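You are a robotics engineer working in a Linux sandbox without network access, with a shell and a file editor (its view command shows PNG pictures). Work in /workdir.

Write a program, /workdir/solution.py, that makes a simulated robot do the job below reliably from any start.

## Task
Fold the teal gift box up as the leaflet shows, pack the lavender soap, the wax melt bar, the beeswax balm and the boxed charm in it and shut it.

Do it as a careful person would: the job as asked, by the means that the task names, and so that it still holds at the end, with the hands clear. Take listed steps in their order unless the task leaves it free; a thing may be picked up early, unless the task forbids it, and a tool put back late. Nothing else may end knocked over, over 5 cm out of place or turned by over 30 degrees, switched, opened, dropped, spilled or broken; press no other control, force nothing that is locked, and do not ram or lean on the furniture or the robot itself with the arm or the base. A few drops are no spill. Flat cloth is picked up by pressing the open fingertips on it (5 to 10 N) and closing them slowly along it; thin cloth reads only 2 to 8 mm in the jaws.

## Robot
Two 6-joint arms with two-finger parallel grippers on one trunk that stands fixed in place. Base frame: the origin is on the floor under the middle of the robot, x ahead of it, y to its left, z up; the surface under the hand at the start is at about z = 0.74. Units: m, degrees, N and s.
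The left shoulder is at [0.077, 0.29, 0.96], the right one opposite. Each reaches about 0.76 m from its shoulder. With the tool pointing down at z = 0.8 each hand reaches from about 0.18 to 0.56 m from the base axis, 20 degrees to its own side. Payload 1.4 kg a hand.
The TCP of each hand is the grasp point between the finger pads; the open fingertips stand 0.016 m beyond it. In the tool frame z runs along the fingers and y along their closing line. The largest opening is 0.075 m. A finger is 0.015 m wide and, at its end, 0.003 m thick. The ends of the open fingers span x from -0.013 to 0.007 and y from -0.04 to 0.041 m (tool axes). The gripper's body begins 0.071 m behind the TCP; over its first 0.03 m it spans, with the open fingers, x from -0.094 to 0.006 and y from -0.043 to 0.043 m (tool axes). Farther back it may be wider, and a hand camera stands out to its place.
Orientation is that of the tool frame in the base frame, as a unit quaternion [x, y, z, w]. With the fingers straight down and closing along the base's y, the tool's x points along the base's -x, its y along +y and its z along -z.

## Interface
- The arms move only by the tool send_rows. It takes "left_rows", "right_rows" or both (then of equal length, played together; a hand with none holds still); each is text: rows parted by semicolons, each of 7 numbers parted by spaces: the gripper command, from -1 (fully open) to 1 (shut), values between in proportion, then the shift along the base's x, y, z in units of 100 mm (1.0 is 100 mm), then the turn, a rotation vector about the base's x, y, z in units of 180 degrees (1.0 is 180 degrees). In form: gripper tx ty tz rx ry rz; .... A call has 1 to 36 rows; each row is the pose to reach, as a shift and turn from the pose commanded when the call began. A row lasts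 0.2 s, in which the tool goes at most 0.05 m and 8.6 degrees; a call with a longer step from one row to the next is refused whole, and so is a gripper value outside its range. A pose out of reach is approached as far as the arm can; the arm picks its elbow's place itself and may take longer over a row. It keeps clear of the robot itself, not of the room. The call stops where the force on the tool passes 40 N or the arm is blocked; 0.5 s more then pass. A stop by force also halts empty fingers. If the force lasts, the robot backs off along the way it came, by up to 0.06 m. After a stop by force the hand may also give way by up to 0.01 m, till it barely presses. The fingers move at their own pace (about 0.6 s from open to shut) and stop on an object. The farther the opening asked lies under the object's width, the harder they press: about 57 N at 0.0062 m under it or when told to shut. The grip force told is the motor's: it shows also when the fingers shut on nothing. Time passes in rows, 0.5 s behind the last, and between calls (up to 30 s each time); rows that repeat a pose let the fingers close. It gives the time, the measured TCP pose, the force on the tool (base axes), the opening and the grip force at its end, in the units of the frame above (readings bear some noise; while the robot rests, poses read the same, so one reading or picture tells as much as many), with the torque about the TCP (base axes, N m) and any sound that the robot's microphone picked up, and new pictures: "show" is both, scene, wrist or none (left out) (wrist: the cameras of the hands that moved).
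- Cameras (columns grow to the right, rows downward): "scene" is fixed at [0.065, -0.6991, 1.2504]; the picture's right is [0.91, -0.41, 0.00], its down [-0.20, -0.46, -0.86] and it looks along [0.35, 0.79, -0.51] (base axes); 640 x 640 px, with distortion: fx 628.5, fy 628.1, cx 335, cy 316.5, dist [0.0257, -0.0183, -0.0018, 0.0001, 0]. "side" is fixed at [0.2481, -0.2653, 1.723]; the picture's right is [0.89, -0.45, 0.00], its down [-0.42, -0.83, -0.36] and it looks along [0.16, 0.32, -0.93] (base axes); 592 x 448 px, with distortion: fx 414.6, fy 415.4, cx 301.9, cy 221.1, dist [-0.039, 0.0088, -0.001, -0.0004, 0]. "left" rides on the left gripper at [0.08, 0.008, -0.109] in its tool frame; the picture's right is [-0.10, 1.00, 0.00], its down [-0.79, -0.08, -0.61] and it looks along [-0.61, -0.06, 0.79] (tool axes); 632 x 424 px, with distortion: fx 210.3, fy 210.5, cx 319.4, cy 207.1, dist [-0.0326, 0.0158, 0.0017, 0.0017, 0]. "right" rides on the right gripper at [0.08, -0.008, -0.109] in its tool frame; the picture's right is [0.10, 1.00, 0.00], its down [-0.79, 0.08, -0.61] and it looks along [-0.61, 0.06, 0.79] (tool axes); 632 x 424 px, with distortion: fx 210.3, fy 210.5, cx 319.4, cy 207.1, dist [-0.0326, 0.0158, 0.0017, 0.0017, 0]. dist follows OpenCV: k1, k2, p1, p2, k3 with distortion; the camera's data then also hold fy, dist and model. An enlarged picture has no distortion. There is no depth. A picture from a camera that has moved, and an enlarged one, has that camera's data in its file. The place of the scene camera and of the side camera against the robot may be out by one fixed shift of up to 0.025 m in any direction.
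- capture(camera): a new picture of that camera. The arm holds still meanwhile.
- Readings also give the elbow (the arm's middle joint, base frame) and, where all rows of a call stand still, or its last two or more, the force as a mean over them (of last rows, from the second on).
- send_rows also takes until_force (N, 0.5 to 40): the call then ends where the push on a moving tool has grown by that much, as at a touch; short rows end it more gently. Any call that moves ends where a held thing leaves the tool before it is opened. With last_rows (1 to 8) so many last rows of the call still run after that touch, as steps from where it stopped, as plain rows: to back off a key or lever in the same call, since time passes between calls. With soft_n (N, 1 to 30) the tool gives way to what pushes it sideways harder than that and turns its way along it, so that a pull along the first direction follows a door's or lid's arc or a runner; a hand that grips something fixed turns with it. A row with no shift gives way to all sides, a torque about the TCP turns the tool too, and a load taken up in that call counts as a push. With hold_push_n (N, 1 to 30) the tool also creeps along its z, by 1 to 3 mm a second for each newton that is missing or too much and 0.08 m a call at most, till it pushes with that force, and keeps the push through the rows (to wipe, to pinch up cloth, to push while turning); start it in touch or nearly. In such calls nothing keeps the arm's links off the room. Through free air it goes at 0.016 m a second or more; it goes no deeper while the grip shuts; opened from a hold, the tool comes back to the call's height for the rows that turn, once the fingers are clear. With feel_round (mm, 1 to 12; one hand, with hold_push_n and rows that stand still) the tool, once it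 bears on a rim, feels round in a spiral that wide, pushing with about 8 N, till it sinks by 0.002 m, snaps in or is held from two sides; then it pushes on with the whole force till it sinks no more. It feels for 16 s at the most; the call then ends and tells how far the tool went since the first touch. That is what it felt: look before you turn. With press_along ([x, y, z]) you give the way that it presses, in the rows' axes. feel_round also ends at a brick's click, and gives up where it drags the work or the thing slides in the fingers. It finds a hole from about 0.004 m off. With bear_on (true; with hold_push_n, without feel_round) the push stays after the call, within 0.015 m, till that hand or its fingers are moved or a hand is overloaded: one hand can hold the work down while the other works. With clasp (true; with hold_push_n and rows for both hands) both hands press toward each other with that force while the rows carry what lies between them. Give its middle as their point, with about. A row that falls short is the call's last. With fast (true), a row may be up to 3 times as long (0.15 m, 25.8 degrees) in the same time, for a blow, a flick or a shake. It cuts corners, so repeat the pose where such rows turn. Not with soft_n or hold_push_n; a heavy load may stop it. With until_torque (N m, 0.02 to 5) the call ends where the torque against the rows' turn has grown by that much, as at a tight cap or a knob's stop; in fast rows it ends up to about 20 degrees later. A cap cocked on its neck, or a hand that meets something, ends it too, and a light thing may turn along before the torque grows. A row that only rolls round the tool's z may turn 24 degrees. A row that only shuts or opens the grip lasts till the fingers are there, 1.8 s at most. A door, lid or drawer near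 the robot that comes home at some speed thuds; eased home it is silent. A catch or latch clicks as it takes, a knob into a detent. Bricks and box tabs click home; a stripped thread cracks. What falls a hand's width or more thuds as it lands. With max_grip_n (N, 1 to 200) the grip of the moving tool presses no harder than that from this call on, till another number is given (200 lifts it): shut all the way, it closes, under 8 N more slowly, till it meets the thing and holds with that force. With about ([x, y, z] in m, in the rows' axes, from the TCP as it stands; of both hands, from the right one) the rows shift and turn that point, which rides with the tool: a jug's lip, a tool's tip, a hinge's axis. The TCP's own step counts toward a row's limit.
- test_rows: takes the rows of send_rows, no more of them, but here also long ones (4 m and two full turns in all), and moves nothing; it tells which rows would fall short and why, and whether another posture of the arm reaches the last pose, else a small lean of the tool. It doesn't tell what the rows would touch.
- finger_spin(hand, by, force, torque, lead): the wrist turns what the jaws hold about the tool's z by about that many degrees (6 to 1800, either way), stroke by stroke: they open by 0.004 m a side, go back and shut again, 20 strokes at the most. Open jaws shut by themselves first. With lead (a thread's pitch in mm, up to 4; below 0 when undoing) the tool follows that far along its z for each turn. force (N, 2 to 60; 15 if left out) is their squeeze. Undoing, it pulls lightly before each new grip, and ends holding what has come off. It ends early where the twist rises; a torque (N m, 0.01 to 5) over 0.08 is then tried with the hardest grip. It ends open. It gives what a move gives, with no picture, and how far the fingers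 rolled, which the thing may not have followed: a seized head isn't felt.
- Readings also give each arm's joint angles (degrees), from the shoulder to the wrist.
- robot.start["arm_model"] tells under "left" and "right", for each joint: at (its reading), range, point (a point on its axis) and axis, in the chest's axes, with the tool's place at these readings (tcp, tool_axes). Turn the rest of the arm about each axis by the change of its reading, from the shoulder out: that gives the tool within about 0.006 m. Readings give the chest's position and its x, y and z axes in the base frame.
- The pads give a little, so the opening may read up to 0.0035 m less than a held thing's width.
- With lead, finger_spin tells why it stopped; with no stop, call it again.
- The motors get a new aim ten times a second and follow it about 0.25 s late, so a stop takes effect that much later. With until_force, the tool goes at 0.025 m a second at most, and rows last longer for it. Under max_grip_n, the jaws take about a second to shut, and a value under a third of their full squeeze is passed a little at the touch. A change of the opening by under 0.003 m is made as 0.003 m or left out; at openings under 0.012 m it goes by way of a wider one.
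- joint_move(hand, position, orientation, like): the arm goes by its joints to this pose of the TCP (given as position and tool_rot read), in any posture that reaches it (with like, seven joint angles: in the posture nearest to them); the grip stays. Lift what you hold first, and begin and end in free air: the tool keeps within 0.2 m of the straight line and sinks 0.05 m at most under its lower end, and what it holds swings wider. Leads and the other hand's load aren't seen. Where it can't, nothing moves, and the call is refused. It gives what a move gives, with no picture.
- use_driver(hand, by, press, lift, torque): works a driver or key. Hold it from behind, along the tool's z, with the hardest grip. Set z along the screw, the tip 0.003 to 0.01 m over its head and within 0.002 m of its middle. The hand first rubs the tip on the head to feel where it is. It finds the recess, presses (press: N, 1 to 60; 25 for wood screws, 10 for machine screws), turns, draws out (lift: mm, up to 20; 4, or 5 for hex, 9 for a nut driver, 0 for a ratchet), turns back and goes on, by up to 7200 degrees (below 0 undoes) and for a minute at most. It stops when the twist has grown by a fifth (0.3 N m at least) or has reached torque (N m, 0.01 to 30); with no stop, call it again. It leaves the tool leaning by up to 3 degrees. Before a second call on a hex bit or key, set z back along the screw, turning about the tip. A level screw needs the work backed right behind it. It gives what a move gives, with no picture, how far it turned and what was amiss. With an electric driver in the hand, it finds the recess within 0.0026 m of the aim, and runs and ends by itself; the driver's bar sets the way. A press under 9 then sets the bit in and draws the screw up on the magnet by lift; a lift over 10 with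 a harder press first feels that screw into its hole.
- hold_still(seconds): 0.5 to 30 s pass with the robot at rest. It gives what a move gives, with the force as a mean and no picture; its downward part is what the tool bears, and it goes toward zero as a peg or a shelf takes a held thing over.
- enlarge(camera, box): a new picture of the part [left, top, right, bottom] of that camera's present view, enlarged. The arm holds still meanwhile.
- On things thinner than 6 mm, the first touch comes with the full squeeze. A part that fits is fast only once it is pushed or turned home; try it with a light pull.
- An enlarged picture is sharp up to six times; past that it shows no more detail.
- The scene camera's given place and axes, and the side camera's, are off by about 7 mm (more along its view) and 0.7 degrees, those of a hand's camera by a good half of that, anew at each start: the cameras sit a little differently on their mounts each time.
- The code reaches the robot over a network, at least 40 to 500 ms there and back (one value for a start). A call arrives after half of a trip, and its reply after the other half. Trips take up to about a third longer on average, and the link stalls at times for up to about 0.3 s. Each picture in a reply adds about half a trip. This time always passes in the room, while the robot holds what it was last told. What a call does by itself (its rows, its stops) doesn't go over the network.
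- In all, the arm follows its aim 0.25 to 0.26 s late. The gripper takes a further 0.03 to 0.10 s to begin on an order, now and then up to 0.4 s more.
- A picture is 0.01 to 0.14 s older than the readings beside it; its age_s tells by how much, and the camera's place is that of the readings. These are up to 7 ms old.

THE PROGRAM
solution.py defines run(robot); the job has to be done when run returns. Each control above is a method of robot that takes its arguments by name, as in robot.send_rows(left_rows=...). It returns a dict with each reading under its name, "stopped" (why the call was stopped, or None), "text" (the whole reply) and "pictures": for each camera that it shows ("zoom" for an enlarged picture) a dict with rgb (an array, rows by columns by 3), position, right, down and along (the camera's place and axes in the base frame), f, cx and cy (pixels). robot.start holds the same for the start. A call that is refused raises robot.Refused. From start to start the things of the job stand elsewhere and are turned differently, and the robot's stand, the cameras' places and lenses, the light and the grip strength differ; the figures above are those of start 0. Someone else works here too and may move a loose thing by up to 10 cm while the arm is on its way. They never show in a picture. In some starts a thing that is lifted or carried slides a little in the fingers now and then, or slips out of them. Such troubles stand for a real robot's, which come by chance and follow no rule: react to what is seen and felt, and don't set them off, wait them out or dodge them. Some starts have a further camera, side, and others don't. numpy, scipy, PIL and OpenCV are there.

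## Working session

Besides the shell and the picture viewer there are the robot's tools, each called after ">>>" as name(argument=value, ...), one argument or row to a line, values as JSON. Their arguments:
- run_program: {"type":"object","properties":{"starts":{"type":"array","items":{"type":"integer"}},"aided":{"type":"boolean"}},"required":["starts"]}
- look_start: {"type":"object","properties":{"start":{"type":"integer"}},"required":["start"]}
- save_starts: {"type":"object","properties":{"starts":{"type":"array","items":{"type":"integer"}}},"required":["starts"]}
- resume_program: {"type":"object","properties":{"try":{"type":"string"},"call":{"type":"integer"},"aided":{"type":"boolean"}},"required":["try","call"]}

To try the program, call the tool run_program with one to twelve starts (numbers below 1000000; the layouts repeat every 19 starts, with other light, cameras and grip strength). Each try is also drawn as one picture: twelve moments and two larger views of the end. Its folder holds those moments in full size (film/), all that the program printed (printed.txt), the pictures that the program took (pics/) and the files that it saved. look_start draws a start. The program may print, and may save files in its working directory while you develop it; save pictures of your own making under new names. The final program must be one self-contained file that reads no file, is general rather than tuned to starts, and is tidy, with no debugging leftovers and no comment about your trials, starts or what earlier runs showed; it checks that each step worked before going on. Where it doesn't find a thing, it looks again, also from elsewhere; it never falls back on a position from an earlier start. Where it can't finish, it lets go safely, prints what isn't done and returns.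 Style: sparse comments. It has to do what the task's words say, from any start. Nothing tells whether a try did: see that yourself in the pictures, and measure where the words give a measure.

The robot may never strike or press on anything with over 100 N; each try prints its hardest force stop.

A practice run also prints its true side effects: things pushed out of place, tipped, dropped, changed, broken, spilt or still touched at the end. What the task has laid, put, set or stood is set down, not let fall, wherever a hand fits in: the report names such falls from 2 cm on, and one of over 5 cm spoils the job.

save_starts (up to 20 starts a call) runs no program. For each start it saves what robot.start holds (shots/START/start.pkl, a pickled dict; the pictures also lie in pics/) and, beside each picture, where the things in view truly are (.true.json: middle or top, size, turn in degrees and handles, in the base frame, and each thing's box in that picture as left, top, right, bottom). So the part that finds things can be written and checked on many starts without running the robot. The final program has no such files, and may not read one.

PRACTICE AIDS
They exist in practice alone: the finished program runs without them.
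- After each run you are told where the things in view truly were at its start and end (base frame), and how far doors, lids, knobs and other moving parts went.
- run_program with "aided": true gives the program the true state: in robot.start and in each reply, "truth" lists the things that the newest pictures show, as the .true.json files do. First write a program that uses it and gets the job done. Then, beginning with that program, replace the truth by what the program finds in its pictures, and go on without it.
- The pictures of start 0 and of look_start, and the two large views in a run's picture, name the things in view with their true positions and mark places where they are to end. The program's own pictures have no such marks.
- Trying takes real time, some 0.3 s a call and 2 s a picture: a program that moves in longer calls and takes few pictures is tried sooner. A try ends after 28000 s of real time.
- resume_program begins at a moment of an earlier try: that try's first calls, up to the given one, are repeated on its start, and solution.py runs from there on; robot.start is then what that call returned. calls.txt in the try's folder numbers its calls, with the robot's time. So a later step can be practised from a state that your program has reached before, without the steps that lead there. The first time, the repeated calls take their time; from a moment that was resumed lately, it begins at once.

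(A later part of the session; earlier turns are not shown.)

```bash
cd /workdir/runs; sed -n '/^85 shift/,/Mishap/p' 081_start30/out.txt | head -8 | cut -c1-220; sed -n '/checkpoint fold_flap/,/checkpoint pack/p' 081_start30/out.txt | grep -v " look .*[0-9]  $" | grep -v "sight\|held\|gripped" | cut -c1-200 | head -90
```

```text
85 shift beeswax balm right Draw 0.83 [ 0.33 -0.21  0.74]
! 86  ["right hand out of reach, approached as far as the arm can: row 16 (row 16: the arm would meet the robot's body; short by 0.003 m and 1.0 degrees)"]
Mishap: a hand fell short
checkpoint fold_flap call 490 t 1025.1
back right 1.0 (0, -1, 8) pin 0.91 14 [0. 0.] [-0.07 -0.23 -0.97]
492  look l 310/349 [-1  3 -1] 
496  look r 71/74 [1 3 0] 
498   grip 0.0026
! 501  ["right hand out of reach, approached as far as the arm can: row 1 (row 1: the arm can't take that pose from this posture; short by 0.0 m and 3.0 degrees)"]
Mishap: a hand fell short
502 mishap [0.385, 0.02, 0.741] 180.0 0 fwl=89 wtp=79 iwl=99 lse=90 lfer=89 lber=87 llwg=100 rse=90 rfer=89
521  look l 429/444 [ 4 -2 -1] bwl=15/14 ld=-2/-1 lfp=52/52
521  look l 264/269 [ 3 -2 -1] bwl=13/14 ld=1/-1 lfp=31/52
521  look r 500/505 [ 3 -1 -1] bwl=14/14 ld=-1/-1 lfp=52/52
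521  look r 174/187 [ 2 -1 -1] bwl=14/14 ld=-1/-1 lfp=13/52
523  look l 409/436 [ 2 -1 -1] bwl=15 ld=-1/-1 lfp=33/52
526  look r 412/421 [ 2  0 -1] bwl=15/14 ld=-2/-1 lfp=52/52
527 studied 6 bwl=14/14 ld=-2/-1 lfp=51/52
back right 1.0 (0, -1, 8) pin 0.9 14 [-20.   0.] [-0.06 -0.05 -1.  ]
529  look l 224/262 [-2  2 -1] 
538  look l 198/220 [-2  4  0] bwl=29 lfp=51/6
Mishap: the back wall has not stayed folded
539 mishap [0.384, 0.01, 0.741] 179.0 0 lfp=6 rber=88
556  look l 431/447 [ 3 -2  0] bwl=31/32 ld=2/-0 lfp=4/6
556  look l 330/342 [ 2 -2  0] bwl=30/32 ld=3/-0 lfp=8/6
556  look r 494/501 [ 3 -1  0] bwl=31/32 ld=1/-0 lfp=9/6
556  look r 190/204 [ 2 -1  0] bwl=29/32 ld=3/-0 lfp=9/6
558  look l 423/448 [ 2 -1  0] bwl=32 ld=1/-0 lfp=13/6
561  look r 402/411 [ 1 -1  0] bwl=31/32 ld=2/-0 lfp=6/6
562 studied 6 bwl=31/32 ld=2/-0 lfp=7/6
562 haul left right side 0.86
565  look l 179/202 [ 3 -2 -1] 
567   grip 0.0023
571  look l 176/199 [ 5  1 -1] 
back right 0.94 (0, -1, 15) pin 0.86 14 [-0.  0.] [ 0.08 -0.15 -0.98]
573  look l 139/151 [-2  0 -1] 
582  look l 143/154 [-3  1 -1] bwl=29
Mishap: the back wall has not stayed folded
583 mishap [0.38, 0.019, 0.741] 179.0 0 
600  look l 403/445 [ 2 -1  0] bwl=30/30 ld=0/0 lfp=9/6 rlwg=100/82
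600  look l 311/339 [ 2 -1  0] bwl=33/30 ld=-3/0 lfp=6/6 rlwg=100/82
600  look r 490/501 [3 0 0] bwl=30/30 ld=1/0 lfp=8/6 rlwg=100/82
600  look r 179/203 [2 0 0] bwl=27/30 ld=4/0 lfp=9/6 rlwg=100/82
602  look l 386/436 [2 0 0] bwl=30 ld=1/0 lfp=8/6
605  look r 399/423 [2 1 0] bwl=28/30 ld=3/0 lfp=7/6 rlwg=96/82
606 studied 6 bwl=29/30 ld=3/0 lfp=7/6
back right 0.83 (0, -1, -5) pin 0.81 14 [0. 0.] [ 0.21 -0.26 -0.94]
608  look l 172/192 [-2  2  0] 
617  look l 179/205 [0 3 0] bwl=30
Mishap: the back wall has not stayed folded
618 mishap [0.38, 0.007, 0.741] 179.0 0 
635  look l 432/450 [ 2 -2  0] bwl=32/31 ld=1/1 lfp=7/6
635  look l 301/306 [ 2 -1  0] bwl=30/31 ld=3/1 lfp=7/6
635  look r 514/519 [2 0 0] bwl=31/31 ld=2/1 lfp=9/6
635  look r 181/190 [ 2 -1  0] bwl=28/31 ld=4/1 lfp=9/6
637  look l 283/308 [ 1 -1  0] bwl=30 ld=2/1 lfp=14/6
640  look r 377/384 [1 0 0] bwl=30/31 ld=3/1 lfp=6/6
641 studied 6 bwl=30/31 ld=3/1 lfp=7/6
641 haul right right side 0.89
644  look r 90/103 [2 2 0] 
646   grip 0.0023
650  look r 92/105 [2 5 0] 
back right 0.76 (0, -1, 8) pin 0.86 14 [0. 0.] [ 0.07 -0.34 -0.94]
653  look l 193/212 [1 2 0] 
662  look l 127/141 [0 1 0] bwl=43/44
checkpoint raise_back call 662 t 1449.0
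662 shift lavender soap left Carry 1.0 [ 0.34 -0.01  0.74]
672  look l 298/322 [-2  1  0] 
679 shift wax melt bar left Carry 1.0 [0.41 0.05 0.74]
689  look l 127/145 [-2  2 -1] 
696 shift boxed charm right Carry 0.92 [0.34 0.05 0.74]
707  look r 270/295 [1 1 0] 
714 shift beeswax balm right Draw 0.71 [ 0.26 -0.41  0.74]
720 shift beeswax balm right Draw 0.67 [ 0.26 -0.41  0.74]
728 shift beeswax balm right Draw 0.79 [ 0.26 -0.48  0.74]
736 shift beeswax balm right Draw 0.82 [ 0.24 -0.5   0.74]
769 shift beeswax balm left Carry 0.41 [0.33 0.32 0.74]
804 shift beeswax balm right Draw 0.8 [ 0.24 -0.5   0.74]
! 805  ["right hand out of reach, approached as far as the arm can: row 8 (row 8: the arm would meet the robot's body; short by 0.01 m and 3.0 degrees)"]
Mishap: a hand fell short
806 mishap [0.381, 0.021, 0.741] -180.0 0 bwl=43 ld=1 rlwg=82
825  look l 411/444 [ 3 -1  0] 
825  look l 310/320 [ 2 -1  0] 
825  look r 467/496 [3 0 0] 
825  look r 159/164 [ 2 -1  0] 
827  look l 344/370 [ 2 -1  0] 
830  look r 459/469 [2 0 0] 
831 studied 6 
831 shift beeswax balm right Draw 0.8 [ 0.24 -0.5   0.74]
! 832  ["right hand out of reach, approached as far as the arm can: row 8 (row 8: the arm would meet the robot's body; short by 0.008 m and 2.0 degrees)"]
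Mishap: a hand fell short
833 mishap [0.381, 0.021, 0.741] -180.0 0 
852  look l 408/442 [ 3 -1  0] 
```

```bash
cd /workdir; ls dev | head -100; wc -l dev/p*.py dev/x_dev.py; cat dev/bx.sh; cat dev/e16.py
```

```text
a1.py
a2.py
a3.py
a4.py
a5.py
a6.py
bak1
bak2
bak3
bak4
bak5
base0.py
bx.sh
c1.py
c2.py
c3.py
c4.py
c5.py
c6.py
cal.pkl
e1.py
e10.py
e11.py
e12.py
e13.py
e14.py
e15.py
e16.py
e17.py
e18.py
e2.py
e20.py
e3.py
e4.py
e5.py
e6.py
e7.py
e8.py
e9.py
ed.py
fake.py
geo0.py
geo1.py
go.sh
h1.py
h2.py
i1.py
i2.py
i3.py
i4.py
i5.py
i6.py
i7.py
i8.py
kin0.py
l1.py
l2.py
l3.py
l4.py
l5.py
l6.py
lg.py
m.py
model0.py
mont.py
o.sh
old_twist.py
p1_geom.py
p2_arm.py
p3_body.py
p4_box.py
p5_rig.py
p6_see.py
p7_fold.py
p8_items.py
p9_job.py
q.py
q2.py
q3.py
q4.py
r1.py
r2.py
r3.py
r4.py
t1.py
t2.py
t3.py
t4.py
t5.py
t6.py
t7.py
v0.py
v1.py
v2.py
v3.py
v4.py
v5.py
v6.py
v7.py
w1.py
    83 dev/p1_geom.py
   120 dev/p2_arm.py
    32 dev/p3_body.py
    92 dev/p4_box.py
   229 dev/p5_rig.py
   349 dev/p6_see.py
   624 dev/p7_fold.py
   279 dev/p8_items.py
   396 dev/p9_job.py
    82 dev/x_dev.py
  2286 total
cd /workdir; python3 - "$1" <<'P'
import sys,os
parts=[open('dev/%s.py'%f).read() for f in ('p1_geom','p2_arm','p3_body','p4_box','p5_rig','p6_see','p7_fold','p8_items','p9_job','x_dev',sys.argv[1]) if os.path.exists('dev/%s.py'%f)]
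s='\n'.join(parts); compile(s,'s','exec'); open('solution.py','w').write(s)
P
def run(robot): run_steps(Dev(robot))
```

```bash
cd /workdir; cat dev/p1_geom.py dev/p2_arm.py
```

```text
import copy
import heapq
import itertools
from collections import namedtuple
from contextlib import suppress

import cv2
import numpy as np
from scipy.optimize import least_squares
from scipy.spatial.transform import Rotation

SIDES = ('left', 'right')
SIGN = {'left': 1, 'right': -1}
TABLE = 0.74
CARD = 0.0028
MM = 0.001


def turn(vector):
    return cv2.Rodrigues(np.asarray(vector, float))[0]


def turn_vector(R):
    return Rotation.from_matrix(R).as_rotvec()


def frame(p=(0, 0, 0), R=None):
    T = np.eye(4)
    T[:3, 3] = p
    if R is not None:
        T[:3, :3] = R
    return T


def rx(deg):
    return turn([np.radians(deg), 0, 0])


def ry(deg):
    return turn([0, np.radians(deg), 0])


def rz(deg):
    return turn([0, 0, np.radians(deg)])


def about(point, R):
    return frame(point - R @ point, R)


def carry(T, points):
    return np.asarray(points, float) @ T[:3, :3].T + T[:3, 3]


def invert(T):
    return frame(-T[:3, :3].T @ T[:3, 3], T[:3, :3].T)


def gap(A, B):
    """The shift and turn, in base axes, that lead from pose A to pose B."""
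    return np.r_[B[:3, 3] - A[:3, 3], turn_vector(B[:3, :3] @ A[:3, :3].T)]


def nudged(T, step):
    return frame(T[:3, 3] + step[:3], turn(step[3:]) @ T[:3, :3])


def squared(R):
    u, _, vt = np.linalg.svd(R)
    return u @ vt


def unit(v):
    v = np.asarray(v, float)
    return v / (np.linalg.norm(v, axis=-1, keepdims=True) + 1e-12)


def wrap(angle, period=360):
    return (angle + period / 2) % period - period / 2


DOWN = np.diag([-1.0, 1.0, -1.0])


def camera_pose(picture):
    return frame(picture['position'], squared(np.stack([picture['right'], picture['down'], picture['along']], 1)))


class Arm:
    """Kinematics of one arm. Its true pose differs from the readings by joint offsets and a shift."""
    FRICTION = np.radians([0.3, 1.15, 0.75, 0.6, 0.6, 0.6])
    STIFFNESS = np.array([80.0, 80.0, 80.0, 10.0, 10.0, 10.0])
    JOINTS = [0, 1, 3, 4, 5, 6]

    def __init__(self, side, start):
        model = start['arm_model'][side]
        chest = np.round(start['chest position'], 3)
        self.side = side
        self.at = np.radians(model['at'])[self.JOINTS]
        self.limits = np.radians(model['range'])[self.JOINTS]
        self.points = np.array(model['point'])[self.JOINTS] + chest
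        self.axes = unit(np.array(model['axis'])[self.JOINTS])
        self.home = frame(np.array(model['tcp']) + chest, squared(np.array(model['tool_axes']).T))
        self.offset, self.local, self.shift = np.zeros(6), np.zeros(6), np.zeros(3)
        self.balked = []
        self.read(start)
        self.width = self.opening
        self.slacken()
        self.told_mount = invert(self.fk(self.q)) @ camera_pose(start['pictures'][side])
        self.mount = self.told_mount.copy()

    def chain(self, q):
        R, t = np.eye(3), np.zeros(3)
        points, axes = np.empty((6, 3)), np.empty((6, 3))
        for j, (p, a) in enumerate(zip(self.points, self.axes)):
            points[j], axes[j] = R @ p + t, R @ a
            R = R @ turn(a * (q[j] - self.at[j]))
            t = points[j] - R @ p
        return frame(t, R) @ self.home, points, axes

    def fk(self, q):
        return self.chain(q)[0]

    def jacobian(self, q):
        T, points, axes = self.chain(q)
        return T, np.vstack([np.cross(axes, T[:3, 3] - points).T, axes.T])

    def ik(self, target, q):
        q = q.copy()
        for _ in range(40):
            T, J = self.jacobian(q)
            error = gap(T, target)
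            if np.abs(error).max() < 2e-5:
                return q
            step = np.linalg.solve(J.T @ J + 1e-5 * np.eye(6), J.T @ error)
            q += step * min(1.0, 0.4 / np.abs(step).max())
        return None

    def read(self, reply):
        q = np.radians(reply[self.side + '_joint angles'])[self.JOINTS]
        T, J = self.jacobian(q)
        J = J[:3]
        self.q = q + J.T @ np.linalg.solve(J @ J.T + 0.04 * np.eye(3), reply[self.side + '_position'] - T[:3, 3])
        self.opening = reply[self.side + '_opening']
        self.force = np.array(reply[self.side + '_wrist_force'])

    def read_camera(self, picture):
        q = self.ik(camera_pose(picture) @ invert(self.told_mount), self.q)
        self.q = self.q if q is None else q

    def pose(self, q=None):
        return frame(self.shift) @ self.fk((self.q if q is None else q) + self.offset + self.local)

    def solve(self, target, seed):
        """The joint readings at which the tool truly is at the target, or None."""
        slack = self.offset + self.local
        q = self.ik(frame(-self.shift) @ target, seed + slack)
        return q - slack if q is not None and self.margin(q - slack) > 0 else None

    def margin(self, q):
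        """Degrees left to the joint limits, or to the stretch of the elbow at which the readings lose track."""
        bend = q[2] - np.radians(14.5)
        longer = self.shift[:2] @ [np.cos(q[0]), -SIGN[self.side] * np.sin(q[0])] / 0.5186
        true_bend = 2 * np.arccos(np.clip(np.cos(bend / 2) + longer, -1, 1))
        elbow = min(min(bend, true_bend) - np.radians(12), 4 * (np.radians(15) - abs(bend - true_bend)))
        return np.degrees(min((q - self.limits[:, 0]).min(), (self.limits[:, 1] - q).min(), elbow)) - 2

    def seed(self, target):
        reach = heading(target[:3, 3] - self.points[0])
        roll = wrap(heading(-target[:3, 0]) - reach)
        return np.radians([-SIGN[self.side] * reach, 50, 70, 45, 90, SIGN[self.side] * np.clip(roll, -110, 110)])

    def slacken(self):
        self.goal, self.order, self.sent = self.q.copy(), self.q.copy(), self.fk(self.q)
        self.drag, self.push = np.zeros(6), np.zeros(3)
        self.adrift = False

    def aim(self):
        return Aim(self.pose(self.goal), self.width, self.push)

    def head_for(self, q, opening, force):
        """The joint order that brings the readings to q against friction and the force."""
        self.drag = np.clip(self.drag + (q - self.goal) / np.radians(0.15), -1, 1)
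        self.goal, self.width, self.push = q, opening, force
        return self.pushing(q, force) + self.drag * self.FRICTION, opening

    def pushing(self, q, force):
        """The order for this push; one that leads the tool by much more would count as a blocked arm."""
        J = self.jacobian(q)[1][:3]
        lead = J.T @ force / self.STIFFNESS
        return q + lead * 0.122 / max(0.122, np.linalg.norm(J @ lead))

    def give(self, way):
        """Metres that the tool yields for each newton along this way."""
        return ((way @ self.jacobian(self.q)[1][:3]) ** 2 / self.STIFFNESS).sum()

    def rows(self, steps):
        start, rows = self.sent, []
        for self.order, opening in steps:
            self.sent = self.fk(self.order)
            d = gap(start, self.sent)
            rows.append([np.clip(1 - 2 * opening / OPEN, -1, 1), *d[:3] * 10, *d[3:] / np.pi])
        return ';'.join(' '.join(f'{x:.5f}' for x in row) for row in rows)
```

```bash
cd /workdir; cat dev/p3_body.py dev/p4_box.py dev/p5_rig.py
```

```text
# Balls (x, y, z, radius) that cover a hand and one of its fingers, in tool axes.
SHELL = MM * np.array([
    [-20, 24, -88, 24], [-20, -24, -88, 24], [-66, 24, -88, 24], [-66, -24, -88, 24], [-85, 0, -110, 18],
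    [-44, 0, -120, 33], [-44, 0, -155, 33], [-44, 0, -190, 33], [87, 0, -118, 25], [50, 0, -125, 14],
    [15, 0, -130, 14]])
FINGER = MM * np.array([
    [-2, 2, 9, 7], [-6, 4, -10, 12], [-12, 6, -34, 17], [-8, 9, -60, 16], [-40, 9, -56, 17], [-75, 9, -66, 16]])


def body(arm, q, opening, as_read=False):
    """Balls that cover the forearm and hand; the fingers' come last."""
    T, p, axes = arm.chain(q if as_read else q + arm.offset + arm.local)
    finger = FINGER + [0, opening / 2, 0, 0]
    hand = np.vstack([SHELL, finger, finger * [1, -1, 1, 1]])
    hand[:, :3] = carry(T, hand[:, :3])
    out = unit((p[4] - p[5]) @ axes[4] * axes[4])
    forearm = [[*(p[2] + (p[3] - p[2]) * s), 0.045] for s in (0, 0.25, 0.5, 0.75, 1)]
    balls = np.vstack([forearm, [*(p[4] + 0.022 * out), 0.04], [*(p[3] + 0.04 * out), 0.035], hand])
    return balls if as_read else balls + [*arm.shift, 0]


def apart(a, b):
    return (np.linalg.norm(a[:, None, :3] - b[None, :, :3], axis=2) - a[:, 3:] - b[:, 3]).min(initial=1.0)


def off_trunk(balls):
    return (np.hypot(np.maximum(balls[:, 0] - 0.17, 0), np.maximum(balls[:, 2] - 0.868, 0)) - balls[:, 3]).min()


def off_table(balls):
    return (balls[:, 2] - balls[:, 3]).min() - TABLE

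X, Y, Z = np.eye(3)


def mirrored(outline):
    return [(x, -y) for x, y in outline[::-1]]


def whole(half):
    return half + mirrored(half)


def blank_panels():
    """Name: parent, a point on the crease, outward direction, outline, holes; in mm, x toward the lid."""
    slot = [(-72.7, 32), (-72.7, 69), (-68, 69), (-68, 32)]
    panels = {
        'base': (None, (0, 0), X, whole([(76.5, 91.5), (-76.5, 91.5)]), slot, mirrored(slot)),
        'front wall': ('base', (-76.5, 0), -X, whole([(-76.5, 93.5), (-123, 93.5)])),
        'wall top': ('front wall', (-121.6, 0), -X, whole([(-121.6, 89.5), (-128.5, 89.5)])),
        'inner wall': ('wall top', (-128.5, 0), -X,
                       whole([(-128.5, 89), (-173, 86.7), (-173, 68), (-176, 66.5), (-176, 34.5), (-173, 33)])),
        'back wall': ('base', (76.5, 0), X, whole([(123.5, 92.5), (76.5, 92.5)])),
        'lid': ('back wall', (121.5, 0), X, whole([(268, 88.3), (121.5, 88.3)])),
        'lid flap': ('lid', (264.5, 0), X, whole([(305, 71), (264.5, 83.5)]))}
    paired = {
        'side': ('base', (0, 91.5), Y, [(74.5, 91.5), (74.5, 137.3), (-74.5, 137.3), (-74.5, 91.5)]),
        'front ear': ('side', (-73.2, 91.5), -X,
                      [(-73.2, 95.5), (-73.2, 135.5), (-112.5, 135.5), (-133, 125.5), (-133, 95.5)]),
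        'back ear': ('side', (73.2, 91.5), X, [(127, 95.5), (127, 125.5), (107, 135.5), (73.2, 135.5), (73.2, 95.5)]),
        'lid wing': ('lid', (195, 87), Y, [(260.5, 87), (247, 125), (171, 125), (155.5, 117), (143, 108.5),
                                           (135.5, 101), (131, 94), (130, 87)])}
    for side, sign in SIGN.items():
        for name, (parent, (x, y), out, outline) in paired.items():
            panels[f'{side} {name}'] = (f'{side} side' if parent == 'side' else parent, (x, y * sign),
                                        out * [1, sign, 1], outline if sign > 0 else mirrored(outline))
    return panels


class Panel:
    def __init__(self, parent, crease, out, *contours):
        self.parent, self.out, self.axis = parent, out, np.cross(out, Z)
        self.crease = np.r_[MM * np.array(crease), CARD / 2]
        self.contours = [np.c_[MM * np.array(contour), np.full(len(contour), CARD / 2)] for contour in contours]
        outline = self.contours[0]
        self.length = ((outline - self.crease) @ out).max()
        self.rim = np.vstack([np.linspace(a, b, 2 + int(np.linalg.norm(b - a) / 0.012))[1:]
                              for a, b in zip(outline, np.roll(outline, -1, 0))])
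        self.stencil = np.zeros((640, 1280), np.uint8)
        cv2.fillPoly(self.stencil, [np.int32(np.round(2 * np.array(contour) + [640, 320])) for contour in contours], 1)

    def covers(self, points):
        cells = np.clip(np.round(points[:, :2] * 2000 + [640, 320]), 0, [1279, 639]).astype(int)
        return self.stencil[cells[:, 1], cells[:, 0]] > 0


PANELS = {name: Panel(*spec) for name, spec in blank_panels().items()}
LOCKED = {'front wall': 89.5, 'wall top': 80, 'inner wall': 99} \
    | {f'{side} {name}': 90 for side in SIDES for name in ('side', 'front ear')}
SHUT = {'back wall': 88, 'lid': 92, 'lid flap': 87} | {f'{side} back ear': 89 for side in SIDES}


class Box:
    def __init__(self, pose, angles=None):
        self.pose = pose
        self.angles = dict.fromkeys(PANELS, 0.0) | (angles or {})

    def bent(self, angles):
        return Box(self.pose, self.angles | angles)

    def locked(self):
        return self.angles['front wall'] > 75 and self.angles['wall top'] + self.angles['inner wall'] > 150

    def slope(self):
        """The lid's angle from the table."""
        return self.angles['back wall'] + self.angles['lid']

    def frames(self):
        frames = {None: self.pose}
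        for name, panel in PANELS.items():
            frames[name] = frames[panel.parent] @ about(panel.crease, turn(panel.axis * np.radians(self.angles[name])))
        return frames

    def balls(self, without=()):
        frames = self.frames()
        points = np.vstack([carry(frames[name], panel.rim) for name, panel in PANELS.items() if name not in without])
        return np.c_[points, np.full(len(points), CARD / 2)]

    def at(self, x, y, z=0):
        return carry(self.pose, MM * np.array([x, y, z]))

    def way(self, direction):
        return self.pose[:3, :3] @ direction

OPEN = 0.075
Aim = namedtuple('Aim', 'pose opening force')


class Trouble(Exception):
    pass


def other(hand):
    return SIDES[hand == 'left']


def heading(v):
    return np.degrees(np.arctan2(v[1], v[0]))


def attitude(yaw, lean=(0, 0, 0)):
    """Fingers down with their wide edge toward yaw; then the hand leans over by the vector lean (degrees)."""
    return turn(np.radians(np.cross(Z, lean))) @ rz(yaw) @ DOWN


def fingertip(R, opening, finger):
    """The lowest point of a rounded fingertip, in tool axes."""
    down = unit([-R[2, 0], 0, max(-R[2, 2], 0.2)])
    return np.array([0.0005 + 0.003 * np.clip(down[0] / 0.14, -1, 1), finger * (opening / 2 + 0.0005), 0.0135]) \
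        + 0.0025 * down


def tip_at(point, R, opening=0.0, finger=0, force=(0, 0, 0)):
    return Aim(frame(point - R @ fingertip(R, opening, finger), R), opening, np.array(force, float))


def tip_of(aim, finger=0):
    return carry(aim.pose, fingertip(aim.pose[:3, :3], aim.opening, finger))


def tool_at(pose, opening=OPEN, force=(0, 0, 0)):
    return Aim(pose, opening, np.array(force, float))


class Rig:
    """Moves the two arms, with feed-forward for their friction and for the push that is asked for."""

    def __init__(self, robot):
        self.robot = robot
        self.arms = {hand: Arm(hand, robot.start) for hand in SIDES}
        self.box = None
        self.things = {}
        self.seated = set()
        self.clicks = 0
        # With some whim, a stroke that keeps failing gives way to another good one.
        self.whim, self.chance = 0, np.random.default_rng(0)

    def call(self, name, **arguments):
        try:
            reply = getattr(self.robot, name)(**arguments)
        except self.robot.Refused as refusal:
            raise Trouble(refusal) from None
        self.clicks += str(reply.get('heard', '')).count('click')
        if 'left_position' in reply:
            for arm in self.arms.values():
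                arm.read(reply)
        self.note_call(name, reply)
        if reply['stopped']:
            for arm in self.arms.values():
                arm.slacken()
            raise Trouble(reply['stopped'])
        return reply

    def send(self, steps, **options):
        """Plays, for each hand, a list of (joint order, opening)."""
        rows = {hand: [] for hand in steps}
        last = {hand: self.arms[hand].order for hand in steps}
        for step in zip(*steps.values()):
            gaps = [gap(self.arms[hand].fk(last[hand]), self.arms[hand].fk(q)) for hand, (q, _) in zip(steps, step)]
            parts = 1 + int(max(max(np.linalg.norm(d[:3]) / 0.045, np.linalg.norm(d[3:]) / 0.14) for d in gaps))
            for hand, (q, opening) in zip(steps, step):
                rows[hand] += [(between, opening) for between in np.linspace(last[hand], q, parts + 1)[1:]]
                last[hand] = q
        for first in range(0, len(next(iter(rows.values()))), 36):
            texts = {hand + '_rows': self.arms[hand].rows(rows[hand][first:first + 36]) for hand in rows}
            reply = self.call('send_rows', **texts, **options)
            short = [self.arms[hand] for hand in rows if f'{hand} hand out of reach' in reply['text']]
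            for arm in short:
                arm.adrift = True
                arm.balked.append(arm.order)
            if short:
                raise Trouble('a hand fell short')

    def resync(self, hand):
        """Rows are relative, so after one that fell short the command is set afresh."""
        arm = self.arms[hand]
        like = np.insert(np.degrees(arm.order), 2, 0.0)
        arm.adrift = False
        self.call('joint_move', hand=hand, position=arm.sent[:3, 3].tolist(),
                  orientation=Rotation.from_matrix(arm.sent[:3, :3]).as_quat().tolist(), like=like.tolist())

    def move(self, paths, step=0.03, hold=0):
        """Takes each hand in straight lines through its aims."""
        last = {hand: self.arms[hand].aim() for hand in paths}
        fine = {hand: [] for hand in paths}
        for aims in zip(*paths.values()):
            gaps = [gap(last[hand].pose, aim.pose) for hand, aim in zip(paths, aims)]
            parts = max(max(np.linalg.norm(d[:3]) / step, np.linalg.norm(d[3:]) / 0.1,
                            np.linalg.norm(aim.force - last[hand].force) / 3 - 0.99, 0.1)
                        for hand, d, aim in zip(paths, gaps, aims))
            for hand, d, aim in zip(paths, gaps, aims):
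                a, last[hand] = last[hand], aim
                fine[hand] += [Aim(nudged(a.pose, d * s), a.opening + s * (aim.opening - a.opening),
                                   a.force + s * (aim.force - a.force))
                               for s in np.linspace(0, 1, 1 + int(np.ceil(parts)))[1:]]
        joints = {hand: self.joints(hand, fine[hand], self.arms[hand].goal) for hand in paths}
        if None in joints.values():
            raise Trouble('a hand cannot reach there')
        steps = {hand: [self.arms[hand].head_for(q, aim.opening, aim.force) for q, aim in zip(joints[hand], fine[hand])]
                 for hand in paths}
        self.send({hand: rows + rows[-1:] * hold for hand, rows in steps.items()})

    def settle(self, hand, tries=2):
        """Trims away what friction leaves between the goal and the readings."""
        arm = self.arms[hand]
        for _ in range(tries):
            error = gap(arm.fk(arm.q), arm.fk(arm.goal))
            if np.linalg.norm(error[:3]) < 0.0008 and np.linalg.norm(error[3:]) < 0.02:
                return
            way = np.clip((arm.goal - arm.q) / np.radians(0.12), -1, 1)
            over = np.clip((arm.order - arm.q) * way, 0.8 * arm.FRICTION, 1.8 * arm.FRICTION)
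            order = np.where(np.abs(way) < 1, arm.order + (arm.goal - arm.q) / 2, arm.goal + way * over)
            arm.drag = np.clip((order - arm.goal) / arm.FRICTION, -1, 1)
            self.send({hand: [(order, arm.width)] * 3})

    def grip(self, hand, opening, squeeze=None):
        arm = self.arms[hand]
        arm.width = opening
        self.send({hand: [(arm.order, opening)]}, **({'max_grip_n': squeeze} if squeeze else {}))

    def rise(self, hand, height, along_fingers=False):
        """Eases off where the hand is, then lifts it."""
        arm = self.arms[hand]
        here = arm.pose()
        way = -here[:3, 2] if along_fingers else Z
        for back in (0, 0.5, 1):
            above = frame(height * (way + back * unit((arm.points[0] - here[:3, 3]) * [1, 1, 0]))) @ here
            if self.joints(hand, [tool_at(above)], arm.q):
                break
        self.move({hand: [tool_at(pose, arm.width) for pose in (here, above)]}, hold=2)

    def tip(self, hand, finger=0):
        return tip_of(tool_at(self.arms[hand].pose(), self.arms[hand].opening), finger)

    def obstacles(self, box=None, without=None):
        box = box or self.box
        things = [[*pose[:2, 3], TABLE - 0.005, 0.035] for name, pose in self.things.items() if name != without]
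        return np.vstack([np.reshape(things, (-1, 4))] + ([box.balls()] if box else []))

    def room(self, hand, q, opening, obstacles):
        balls, as_read = (body(self.arms[hand], q, opening, k) for k in (False, True))
        return min(off_trunk(balls), off_trunk(as_read), off_table(balls), apart(balls, obstacles))

    def joints(self, hand, aims, q=None):
        """Joint readings along these aims, or None if one is out of reach."""
        arm, found = self.arms[hand], []
        for aim in aims:
            q = arm.solve(aim.pose, arm.seed(aim.pose) if q is None else q)
            if q is None:
                return None
            found.append(q)
        return found

    def travel(self, hand, aim, hold=0):
        """Goes to the aim through free air, round the box and the other arm."""
        arm, partner = self.arms[hand], self.arms[other(hand)]
        arm.local = np.zeros(6)
        ends = self.joints(hand, [aim])
        if ends is None:
            raise Trouble(f'the {hand} hand cannot reach there')
        if arm.adrift:
            self.resync(hand)
        start, end = arm.goal, ends[0]
        obstacles = np.vstack([self.obstacles()] + [body(partner, partner.q, partner.opening),
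                                                    body(partner, partner.order, partner.opening, True)])
        opening = max(arm.opening, aim.opening)
        need = min(0.025, *(self.room(hand, q, opening, obstacles) - 0.002 for q in (start, end)))

        def free(a, b):
            between = np.linspace(a, b, 3 + int(np.abs(b - a).max() / 0.06))[1:-1]
            return all(self.room(hand, q, opening, obstacles) > need for q in between)

        def lifted(q, shift):
            pose = arm.pose(q)
            return arm.solve(frame(pose[:3, 3] + shift, pose[:3, :3]), q)

        out = Y * SIGN[hand]
        shifts = [0.04 * Z, 0.09 * Z, 0.06 * (Z + out), 0.1 * Z + 0.14 * out, 0.14 * Z - 0.05 * X, 0.05 * (Z + X)]
        stops = [q for q in (lifted(q, shift) for q in (start, end) for shift in shifts) if q is not None]
        stops += self.joints(hand, [rest_aim(hand)])
        route = shortest([start, end] + stops, free)
        if route is None:
            raise Trouble(f'the {hand} hand finds no way')
        rows = [arm.head_for(q, aim.opening, np.zeros(3)) for a, b in zip(route, route[1:])
                for q in np.linspace(a, b, 2 + int(np.abs(b - a).max() / 0.13))[1:]]
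        self.send({hand: rows + rows[-1:] * hold})


def post(hand, x, y, z, yaw=0, lean=0, opening=OPEN):
    """A pose, given for the left hand and mirrored for the right; the hand leans back and outward."""
    sign = SIGN[hand]
    return tool_at(frame([x, sign * y, z], attitude(sign * yaw, lean * unit([-1, sign, 0]))), opening)


def rest_aim(hand):
    return post(hand, 0.33, 0.3, 0.93)


def shortest(stops, free):
    """The shortest chain of free joint moves from stops[0] to stops[1]."""
    queue, done = [(0.0, [0])], set()
    while queue:
        cost, chain = heapq.heappop(queue)
        here = chain[-1]
        if here in done or len(chain) > 1 and not free(stops[chain[-2]], stops[here]):
            continue
        if here == 1:
            return [stops[k] for k in chain]
        done.add(here)
        for k in set(range(len(stops))) - done:
            heapq.heappush(queue, (cost + np.abs(stops[k] - stops[here]).max() + 0.05, chain + [k]))
    return None
```

```bash
cd /workdir; sed -n 1,330p dev/p7_fold.py
```

```text
Plan = namedtuple('Plan', 'score hand stroke balls ordered', defaults=(None, None, None, None))
# A crease keeps this share of its fold. A side that is folded nearly flat leaves its ears splayed outward.
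SET, SPLAYED = 0.56, -42


def level(v):
    return unit(v * [1, 1, 0])


def ramp(x, xs, ys):
    return float(np.interp(x, xs, ys))


def rated(rig, hand, stroke, obstacles):
    """Scores a stroke by its nearness to joint limits and obstacles; 1 is comfortable."""
    arm, aims = rig.arms[hand], stroke.keys()
    joints = rig.joints(hand, aims)
    if joints is None:
        return Plan(-9)
    # The robot keeps its commands, not just its arms, clear of itself; a push is commanded well past the touch.
    orders = [arm.pushing(q, aim.force) for q, aim in zip(joints, aims)]
    balls = np.array([body(arm, q, aim.opening) for q, aim in zip(joints, aims)])
    ordered = np.array([body(arm, q, aim.opening, True) for q, aim in zip(orders, aims)])
    solid = np.vstack(balls[:, :-2 * len(FINGER)])
    room = min(off_trunk(np.vstack(balls)), off_table(solid), apart(solid, obstacles))
    room = min([room] + [apart(balls[k], obstacles) + 0.006 for k in getattr(stroke, 'UNTOUCHED', ())])
    score = min(1, min(map(arm.margin, joints)) / 12, 0.3 + min(map(arm.margin, orders)) / 8, 0.4 + room / 0.025,
                off_trunk(np.vstack(ordered)) / 0.007 - 0.8)
    score -= stroke.cost + 0.4 * sum(np.abs(np.array(joints) - q).max(1).min() < 0.25 for q in arm.balked)
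    return Plan(score - rig.whim * rig.chance.random() * max(score - 0.3, 0), hand, stroke, balls, ordered)


def best(plans, what):
    plan = max(plans, key=lambda plan: plan.score, default=Plan(-9))
    if plan.score < -0.3:
        raise Trouble(f'no hand can {what}')
    return plan


class Pin:
    """Shut fingers that hold the card down."""

    def __init__(self, spot, R, weight, cost):
        self.spot, self.R, self.weight, self.cost = spot, R, weight, cost

    def aim(self, height, weight=0.0):
        return tip_at(self.spot + Z * height, self.R, force=-weight * Z)

    def keys(self):
        return [self.aim(0.06), self.aim(0, self.weight)]


def plan_pin(rig, work, spots, weight):
    hand, plans = other(work.hand), []
    standing = rig.obstacles()
    standing = standing[standing[:, 2] + standing[:, 3] > TABLE + 0.01]
    for rank, spot in enumerate(spots):
        reach = (spot - rig.arms[hand].points[0]) * [1, 1, 0]
        away, force = level(spot - work.balls[1, -1, :3]), bearable(rig.arms[hand], spot, weight)
        for yaw, lean, pitch in itertools.product((0, -45, 45, -90, 90), (10, 20, 30), (-10, 0, 10, 20)):
            R = attitude(heading(reach) + yaw, lean * away - pitch * unit(reach))
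            pin = Pin(spot, R, force, 0.05 * rank + abs(yaw) / 1000 + (1 + R[2, 2]) * 1.5)
            plan = rated(rig, hand, pin, standing)
            if plan.score > -0.3:
                ordered = apart(plan.ordered[1], np.vstack(work.ordered))
                room = min(ordered / 0.025, apart(plan.balls[1], np.vstack(work.balls)) / 0.03,
                           0.5 + apart(np.vstack(plan.balls), standing) / 0.015)
                plans.append(plan._replace(score=min(plan.score, room - pin.cost)))
    return best(plans, 'hold the card down')


def make_way(rig, plan):
    hand = other(plan.hand)
    arm = rig.arms[hand]
    for aside in (rest_aim(hand), post(hand, 0.28, 0.52, 0.94, 45)):
        if apart(body(arm, arm.q, arm.opening), np.vstack([*plan.balls, *plan.ordered])) < 0.04:
            rig.travel(hand, aside)


def go_over(rig, hand, aim):
    """Takes a hand to a place to look from."""
    balls = [body(rig.arms[hand], q, aim.opening) for q in rig.joints(hand, [aim]) or ()]
    make_way(rig, Plan(0, hand, None, balls, balls))
    rig.travel(hand, aim, hold=2)


def recheck(rig, hand, unsure=None, needed=True, slack=0.005):
    """Looks at the box, which must still be about where the plans have it, and tells how it has moved."""
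    before = rig.box.pose
    rig.disturb(slack)
    if not rig.look(rig.view(hand), unsure) and needed:
        raise Trouble('the box is not seen where it should be')
    moved = gap(before, rig.box.pose)
    if np.linalg.norm(moved[:3]) + 0.1 * abs(moved[5]) > 7 * slack:
        raise Trouble('the box has moved')
    return rig.box.pose @ invert(before)


def press(rig, plan):
    pin = plan.stroke
    make_way(rig, plan)
    rig.travel(plan.hand, pin.aim(0.06), hold=2)
    pin.spot = carry(recheck(rig, plan.hand, needed=False), pin.spot)
    rig.move({plan.hand: [pin.aim(0.008)]})
    rig.move({plan.hand: [pin.aim(0), pin.aim(0, pin.weight)]}, step=0.008)


def let_up(rig, plan):
    rig.move({plan.hand: [plan.stroke.aim(0), plan.stroke.aim(0.06)]}, step=0.02)


class Fold:
    """A stroke across a crease that lies on the table; finger is the one on the outside."""
    ALONG = 0, -0.02, 0.02

    def __init__(self, box, name, top, along, finger, pitch):
        panel = PANELS[name]
        self.recipe = name, top, along, finger, pitch
        self.out, self.axis = box.way(panel.out), box.way(panel.axis)
        self.crease = carry(box.pose, panel.crease) + along * self.axis
        self.length, self.start = panel.length, box.angles[name]
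        self.top, self.finger, self.pitch = top, finger, pitch
        self.cost = abs(along) * 3 + abs(pitch - 8) / 300

    def attitude(self, lean):
        z = -turn(self.axis * np.radians(-lean)) @ Z
        y = self.finger * np.cross(self.axis, z)
        return np.stack([np.cross(y, z), y, z], 1) @ ry(-self.pitch)

    def radial(self, angle):
        return turn(self.axis * np.radians(angle)) @ self.out

    def way(self, angle):
        return self.radial(angle + 90)


def plan_fold(rig, kind, name, top, hands=SIDES, box=None):
    obstacles = rig.obstacles(box)
    return best([rated(rig, hand, kind(rig.box, name, top, along, finger, pitch), obstacles)
                 for hand in hands for finger in (-1, 1) for along in kind.ALONG
                 for pitch in (-5, 8, 15, 22, 29, 35)], 'fold the ' + name)


def plan_pinned(rig, kind, name, top, spots):
    """The best pair of a stroke by one hand and a pin by the other."""
    pairs = []
    for hand in SIDES:
        with suppress(Trouble):
            work = plan_fold(rig, kind, name, top, [hand])
            pairs.append((work, plan_pin(rig, work, [rig.box.at(*spot, 3) for spot in spots], 22)))
    if not pairs:
        raise Trouble(f'the hands cannot fold the {name}')
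    return max(pairs, key=lambda pair: pair[0].score + pair[1].score)


def bearable(arm, spot, weight):
    """The push, up to this weight, that the arm's shoulder can give at that spot."""
    return min(weight, 10 / np.linalg.norm((spot - arm.points[0])[:2]))


class Pry(Fold):
    """The inner finger pins the card, the outer one grips the cut edge, and the hand rolls the panel off the table."""
    INSIDE = 0.013

    def aim(self, roll, slack=0.01, up=0.0, weight=0.0, inward=0.0):
        point = self.crease - self.INSIDE * self.out + (CARD / 2 + up) * Z
        return tip_at(point, self.attitude(2.7 - roll), self.length + self.INSIDE + slack, -self.finger,
                      -weight * Z - inward * self.out)

    def rolled(self, roll, weight):
        inward = 3 + weight * ramp(roll, [0, 20], [0.22, 0.26])
        return self.aim(roll, -0.003, 0, weight, inward)._replace(opening=0.0)

    def keys(self):
        return [self.aim(0, up=0.05), self.aim(0, weight=25), self.rolled(self.top, 25), self.aim(self.top / 2, up=0.05)]


def lift_edge(rig, hand, pry):
    arm, first = rig.arms[hand], max(0.0, 0.75 * pry.start - 2)
    weight = bearable(arm, pry.crease, 28)
    rig.move({hand: [pry.aim(first, up=0.008)]})
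    rig.settle(hand)
    rig.move({hand: [pry.aim(first), pry.aim(first, weight=weight), pry.aim(first, 0.003, weight=weight)]}, step=0.005)
    rig.grip(hand, 0.0, weight / 2)
    rig.move({hand: [pry.rolled(first, weight)]})
    rig.grip(hand, 0.0, 0.8 * weight)
    for rolls in np.array_split(np.arange(first + 2, pry.top + 1, 2), 2):
        rig.move({hand: [pry.rolled(roll, weight) for roll in rolls]})
        rig.say('  rolled', arm.opening, arm.force)
        if arm.opening < pry.length - 0.008:
            break
    else:
        rig.call('hold_still', seconds=2)
        rig.move({hand: [pry.rolled(pry.top / 2, weight)]})
    arm.width = max(arm.opening, pry.length) + 0.012
    rig.rise(hand, 0.05)


class Flip(Fold):
    """The outer finger hooks under a lifted edge and turns the panel over its crease."""
    OPENING = 0.03
    DEPTH = 0.008

    @property
    def radius(self):
        return self.length - self.DEPTH

    def place(self, out, up, force=(0, 0, 0), lean=15):
        point = self.crease + self.out * out + Z * (up - CARD / 2)
        return tip_at(point, self.attitude(lean), self.OPENING, self.finger, force)

    def aim(self, angle, force=0.0, back=0.0):
        lean = ramp(angle, [25, 60], [18, 30])
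        point = self.length * self.radial(angle) - self.DEPTH * self.radial(max(angle, 90 - lean))
        push = self.way(angle) - ramp(angle, [10, 30, 60], [1.2, 0.7, 0.15]) * self.radial(angle)
        push *= force * ramp(angle, [15, 30, 50, 75], [1, 1.35, 1.35, 1])
        return self.place(point @ self.out + back, max(point[2] + CARD / 2, 0.001), push, lean)

    def keys(self):
        return [self.place(self.length + 0.01, 0.06), self.aim(10, back=0.012), self.aim(40, 7), self.aim(90, 6),
                self.aim(self.top, 8), self.place(0.035, 0.07, lean=30)]


def sweep(rig, hand, stroke, start, force, most):
    """Leads a fold on in short steps, pushing harder where the fingertip trails."""
    goal = angle = start
    for _ in range(14):
        last, goal = goal, min(max(angle + 22, goal), stroke.top)
        rig.move({hand: [stroke.aim(a, force) for a in np.linspace(last, goal, 4)[1:]]}, step=0.02)
        trail, way = tip_of(stroke.aim(goal), stroke.finger) - rig.tip(hand, stroke.finger), stroke.way(goal)
        lag = trail @ way
        rig.say('  sweep', round(goal), round(force, 1), np.round([lag, trail @ np.cross(way, stroke.axis)], 4) * 1000)
        if np.linalg.norm(trail - max(lag, 0) * way) > 0.022:
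            raise Trouble('the finger has slipped off the card')
        angle = goal - np.degrees(lag / stroke.radius)
        if goal == stroke.top and lag < 0.0015:
            break
        force = float(np.clip(force + 0.7 * lag / rig.arms[hand].give(way), 0, most))


def turn_over(rig, hand, flip, seconds):
    """Hooks the finger under the lifted edge, overfolds the panel and lets it spring back."""
    angle = flip.start
    rig.move({hand: [flip.aim(angle, back=0.012)]}, step=0.015)
    rig.move({hand: [flip.aim(angle), flip.aim(angle + 2, 3)]}, step=0.008)
    sweep(rig, hand, flip, angle + 2, 5, 12)
    rig.call('hold_still', seconds=seconds)
    rig.move({hand: [flip.aim(flip.top - 20, 2)] + [flip.aim(a) for a in np.arange(flip.top - 40, 55, -20)]
              + [flip.place(0.035, 0.045, lean=30), flip.place(0.035, 0.07, lean=30)]}, step=0.02, hold=2)


def astride(frames, name, place, finger, lean):
    """The tool pose with a standing panel between the fingertips, leaning in the panel's plane."""
    y = finger * frames[name][:3, 2]
    z = turn(np.radians(np.cross(Z, lean))) @ -Z
    z = unit(z - y * (z @ y))
    return frame(carry(frames[name], place) - 0.016 * z, np.stack([np.cross(y, z), y, z], 1))


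def toward_shoulder(rig, hand, point):
    return level(rig.arms[hand].points[0] - point)


class Roll(Fold):
    """The inner finger leads the front up, over the ears and down inside, while the outer one backs the wall."""
    ALONG = 0,
    SPAN = 0.046

    def __init__(self, box, *recipe):
        super().__init__(box, *recipe)
        self.curled = box.angles['wall top'] + box.angles['inner wall'] > 20
        self.lead = self.lead_curled if self.curled else self.lead_straight

    def place(self, inward, up, lean, opening=0.0, force=(0, 0, 0)):
        point = self.crease - inward * self.out + (up - CARD / 2) * Z
        return tip_at(point, self.attitude(lean), opening, -self.finger, force)

    def lead_straight(self, angle):
        """Leads the inner wall, which bends before the rest as it rises, to this angle from the table."""
        point = 0.047 * self.radial(ramp(angle, [0, 15, 100, 115], [0, 3, 85, 89])) \
            + ramp(angle, [10, 70], [0.039, 0.034]) * self.radial(angle)
        push = ramp(angle, [95, 130], [3, 7]) * self.way(angle + ramp(angle, [110, 150], [0, 15]))
        return self.place(-point @ self.out, point[2] + 0.001, ramp(angle, [55, 115], [40, 22]),
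                          ramp(angle, [70, 150], [0, self.SPAN]), push)

    def lead_curled(self, angle):
        """A front that has been rolled before must be held up by the outer finger while its top comes down."""
        lean, opening = ramp(angle, [130, 180], [45, 18]), ramp(angle, [130, 180], [0.048, 0.038])
        push = -ramp(angle, [10, 60], [0, 4]) * self.out - ramp(angle, [100, 180], [0, 7]) * Z
        point = self.crease + ramp(angle, [10, 130], [0.09, 0.003]) * self.out + 0.023 * Z
        return tip_at(point, self.attitude(lean), opening, self.finger, push)

    def plunge(self, up, weight):
        span, outward = (0.038, -3) if self.curled else (self.SPAN, 0.3 * weight)
        return self.place(0.035, up, ramp(up, [0.015, 0.04], [0, 18]), span, outward * self.out - weight * Z)

    def clamp(self, opening, up=0.008, lean=0, weight=0):
        return tip_at(self.crease - 0.0035 * self.out + up * Z, self.attitude(lean), opening, force=-weight * Z)

    def keys(self):
        return [self.place(-0.11, 0.06, 20), self.place(-0.11, 0.007, 40), *map(self.lead, (10, 60, 110, 150, 180)),
                self.plunge(0.04, 10), self.clamp(0, lean=-15, weight=6), self.clamp(0.03, 0.07)]


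def roll_over(rig, hand, roll):
    """Leads the front up, over the ears and down, until the fingers are astride the double wall."""
    rig.move({hand: [roll.place(-0.11, 0.007, 40), roll.place(-0.092, 0.007, 40)]}, step=0.008)
    rig.move({hand: [roll.lead(angle) for angle in range(10, 181, 10)]}, step=0.008)
    for weight in (5, 10, 16):
        rig.move({hand: [roll.plunge(0.04, weight + 3), roll.plunge(0.025, weight)]}, step=0.005)
        rig.say('plunge', weight, carry(invert(rig.box.pose), rig.tip(hand, -roll.finger)) * 1000)
        if rig.tip(hand, -roll.finger)[2] < TABLE + 0.028:
            rig.move({hand: [roll.plunge(0.014, 1), roll.clamp(0.02)]}, step=0.005)
            return
    raise Trouble('the inner wall does not go down')


def click_home(rig, hand, roll):
    """Squeezes the double wall and rolls the hand inward, which draws the tabs down into their slots."""
    for squeeze, lean in ((45, -12), (55, -14), (55, -17), (55, -20)):
        rig.grip(hand, 0.0, squeeze)
        rig.say('squeezed', rig.arms[hand].opening)
        rig.move({hand: [roll.clamp(0, lean=lean * share, weight=6) for share in (0.25, 0.5, 0.75, 1)]}, hold=3)
        rig.say('  leaned', rig.arms[hand].opening, [arm.force for arm in rig.arms.values()])
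        if rig.clicks >= 2:
            rig.move({hand: [roll.clamp(0, lean=lean * share, weight=3) for share in (0.75, 0.5, 0.25)]})
        rig.move({hand: [roll.clamp(0.025)]})
        if rig.clicks >= 2:
            break
```

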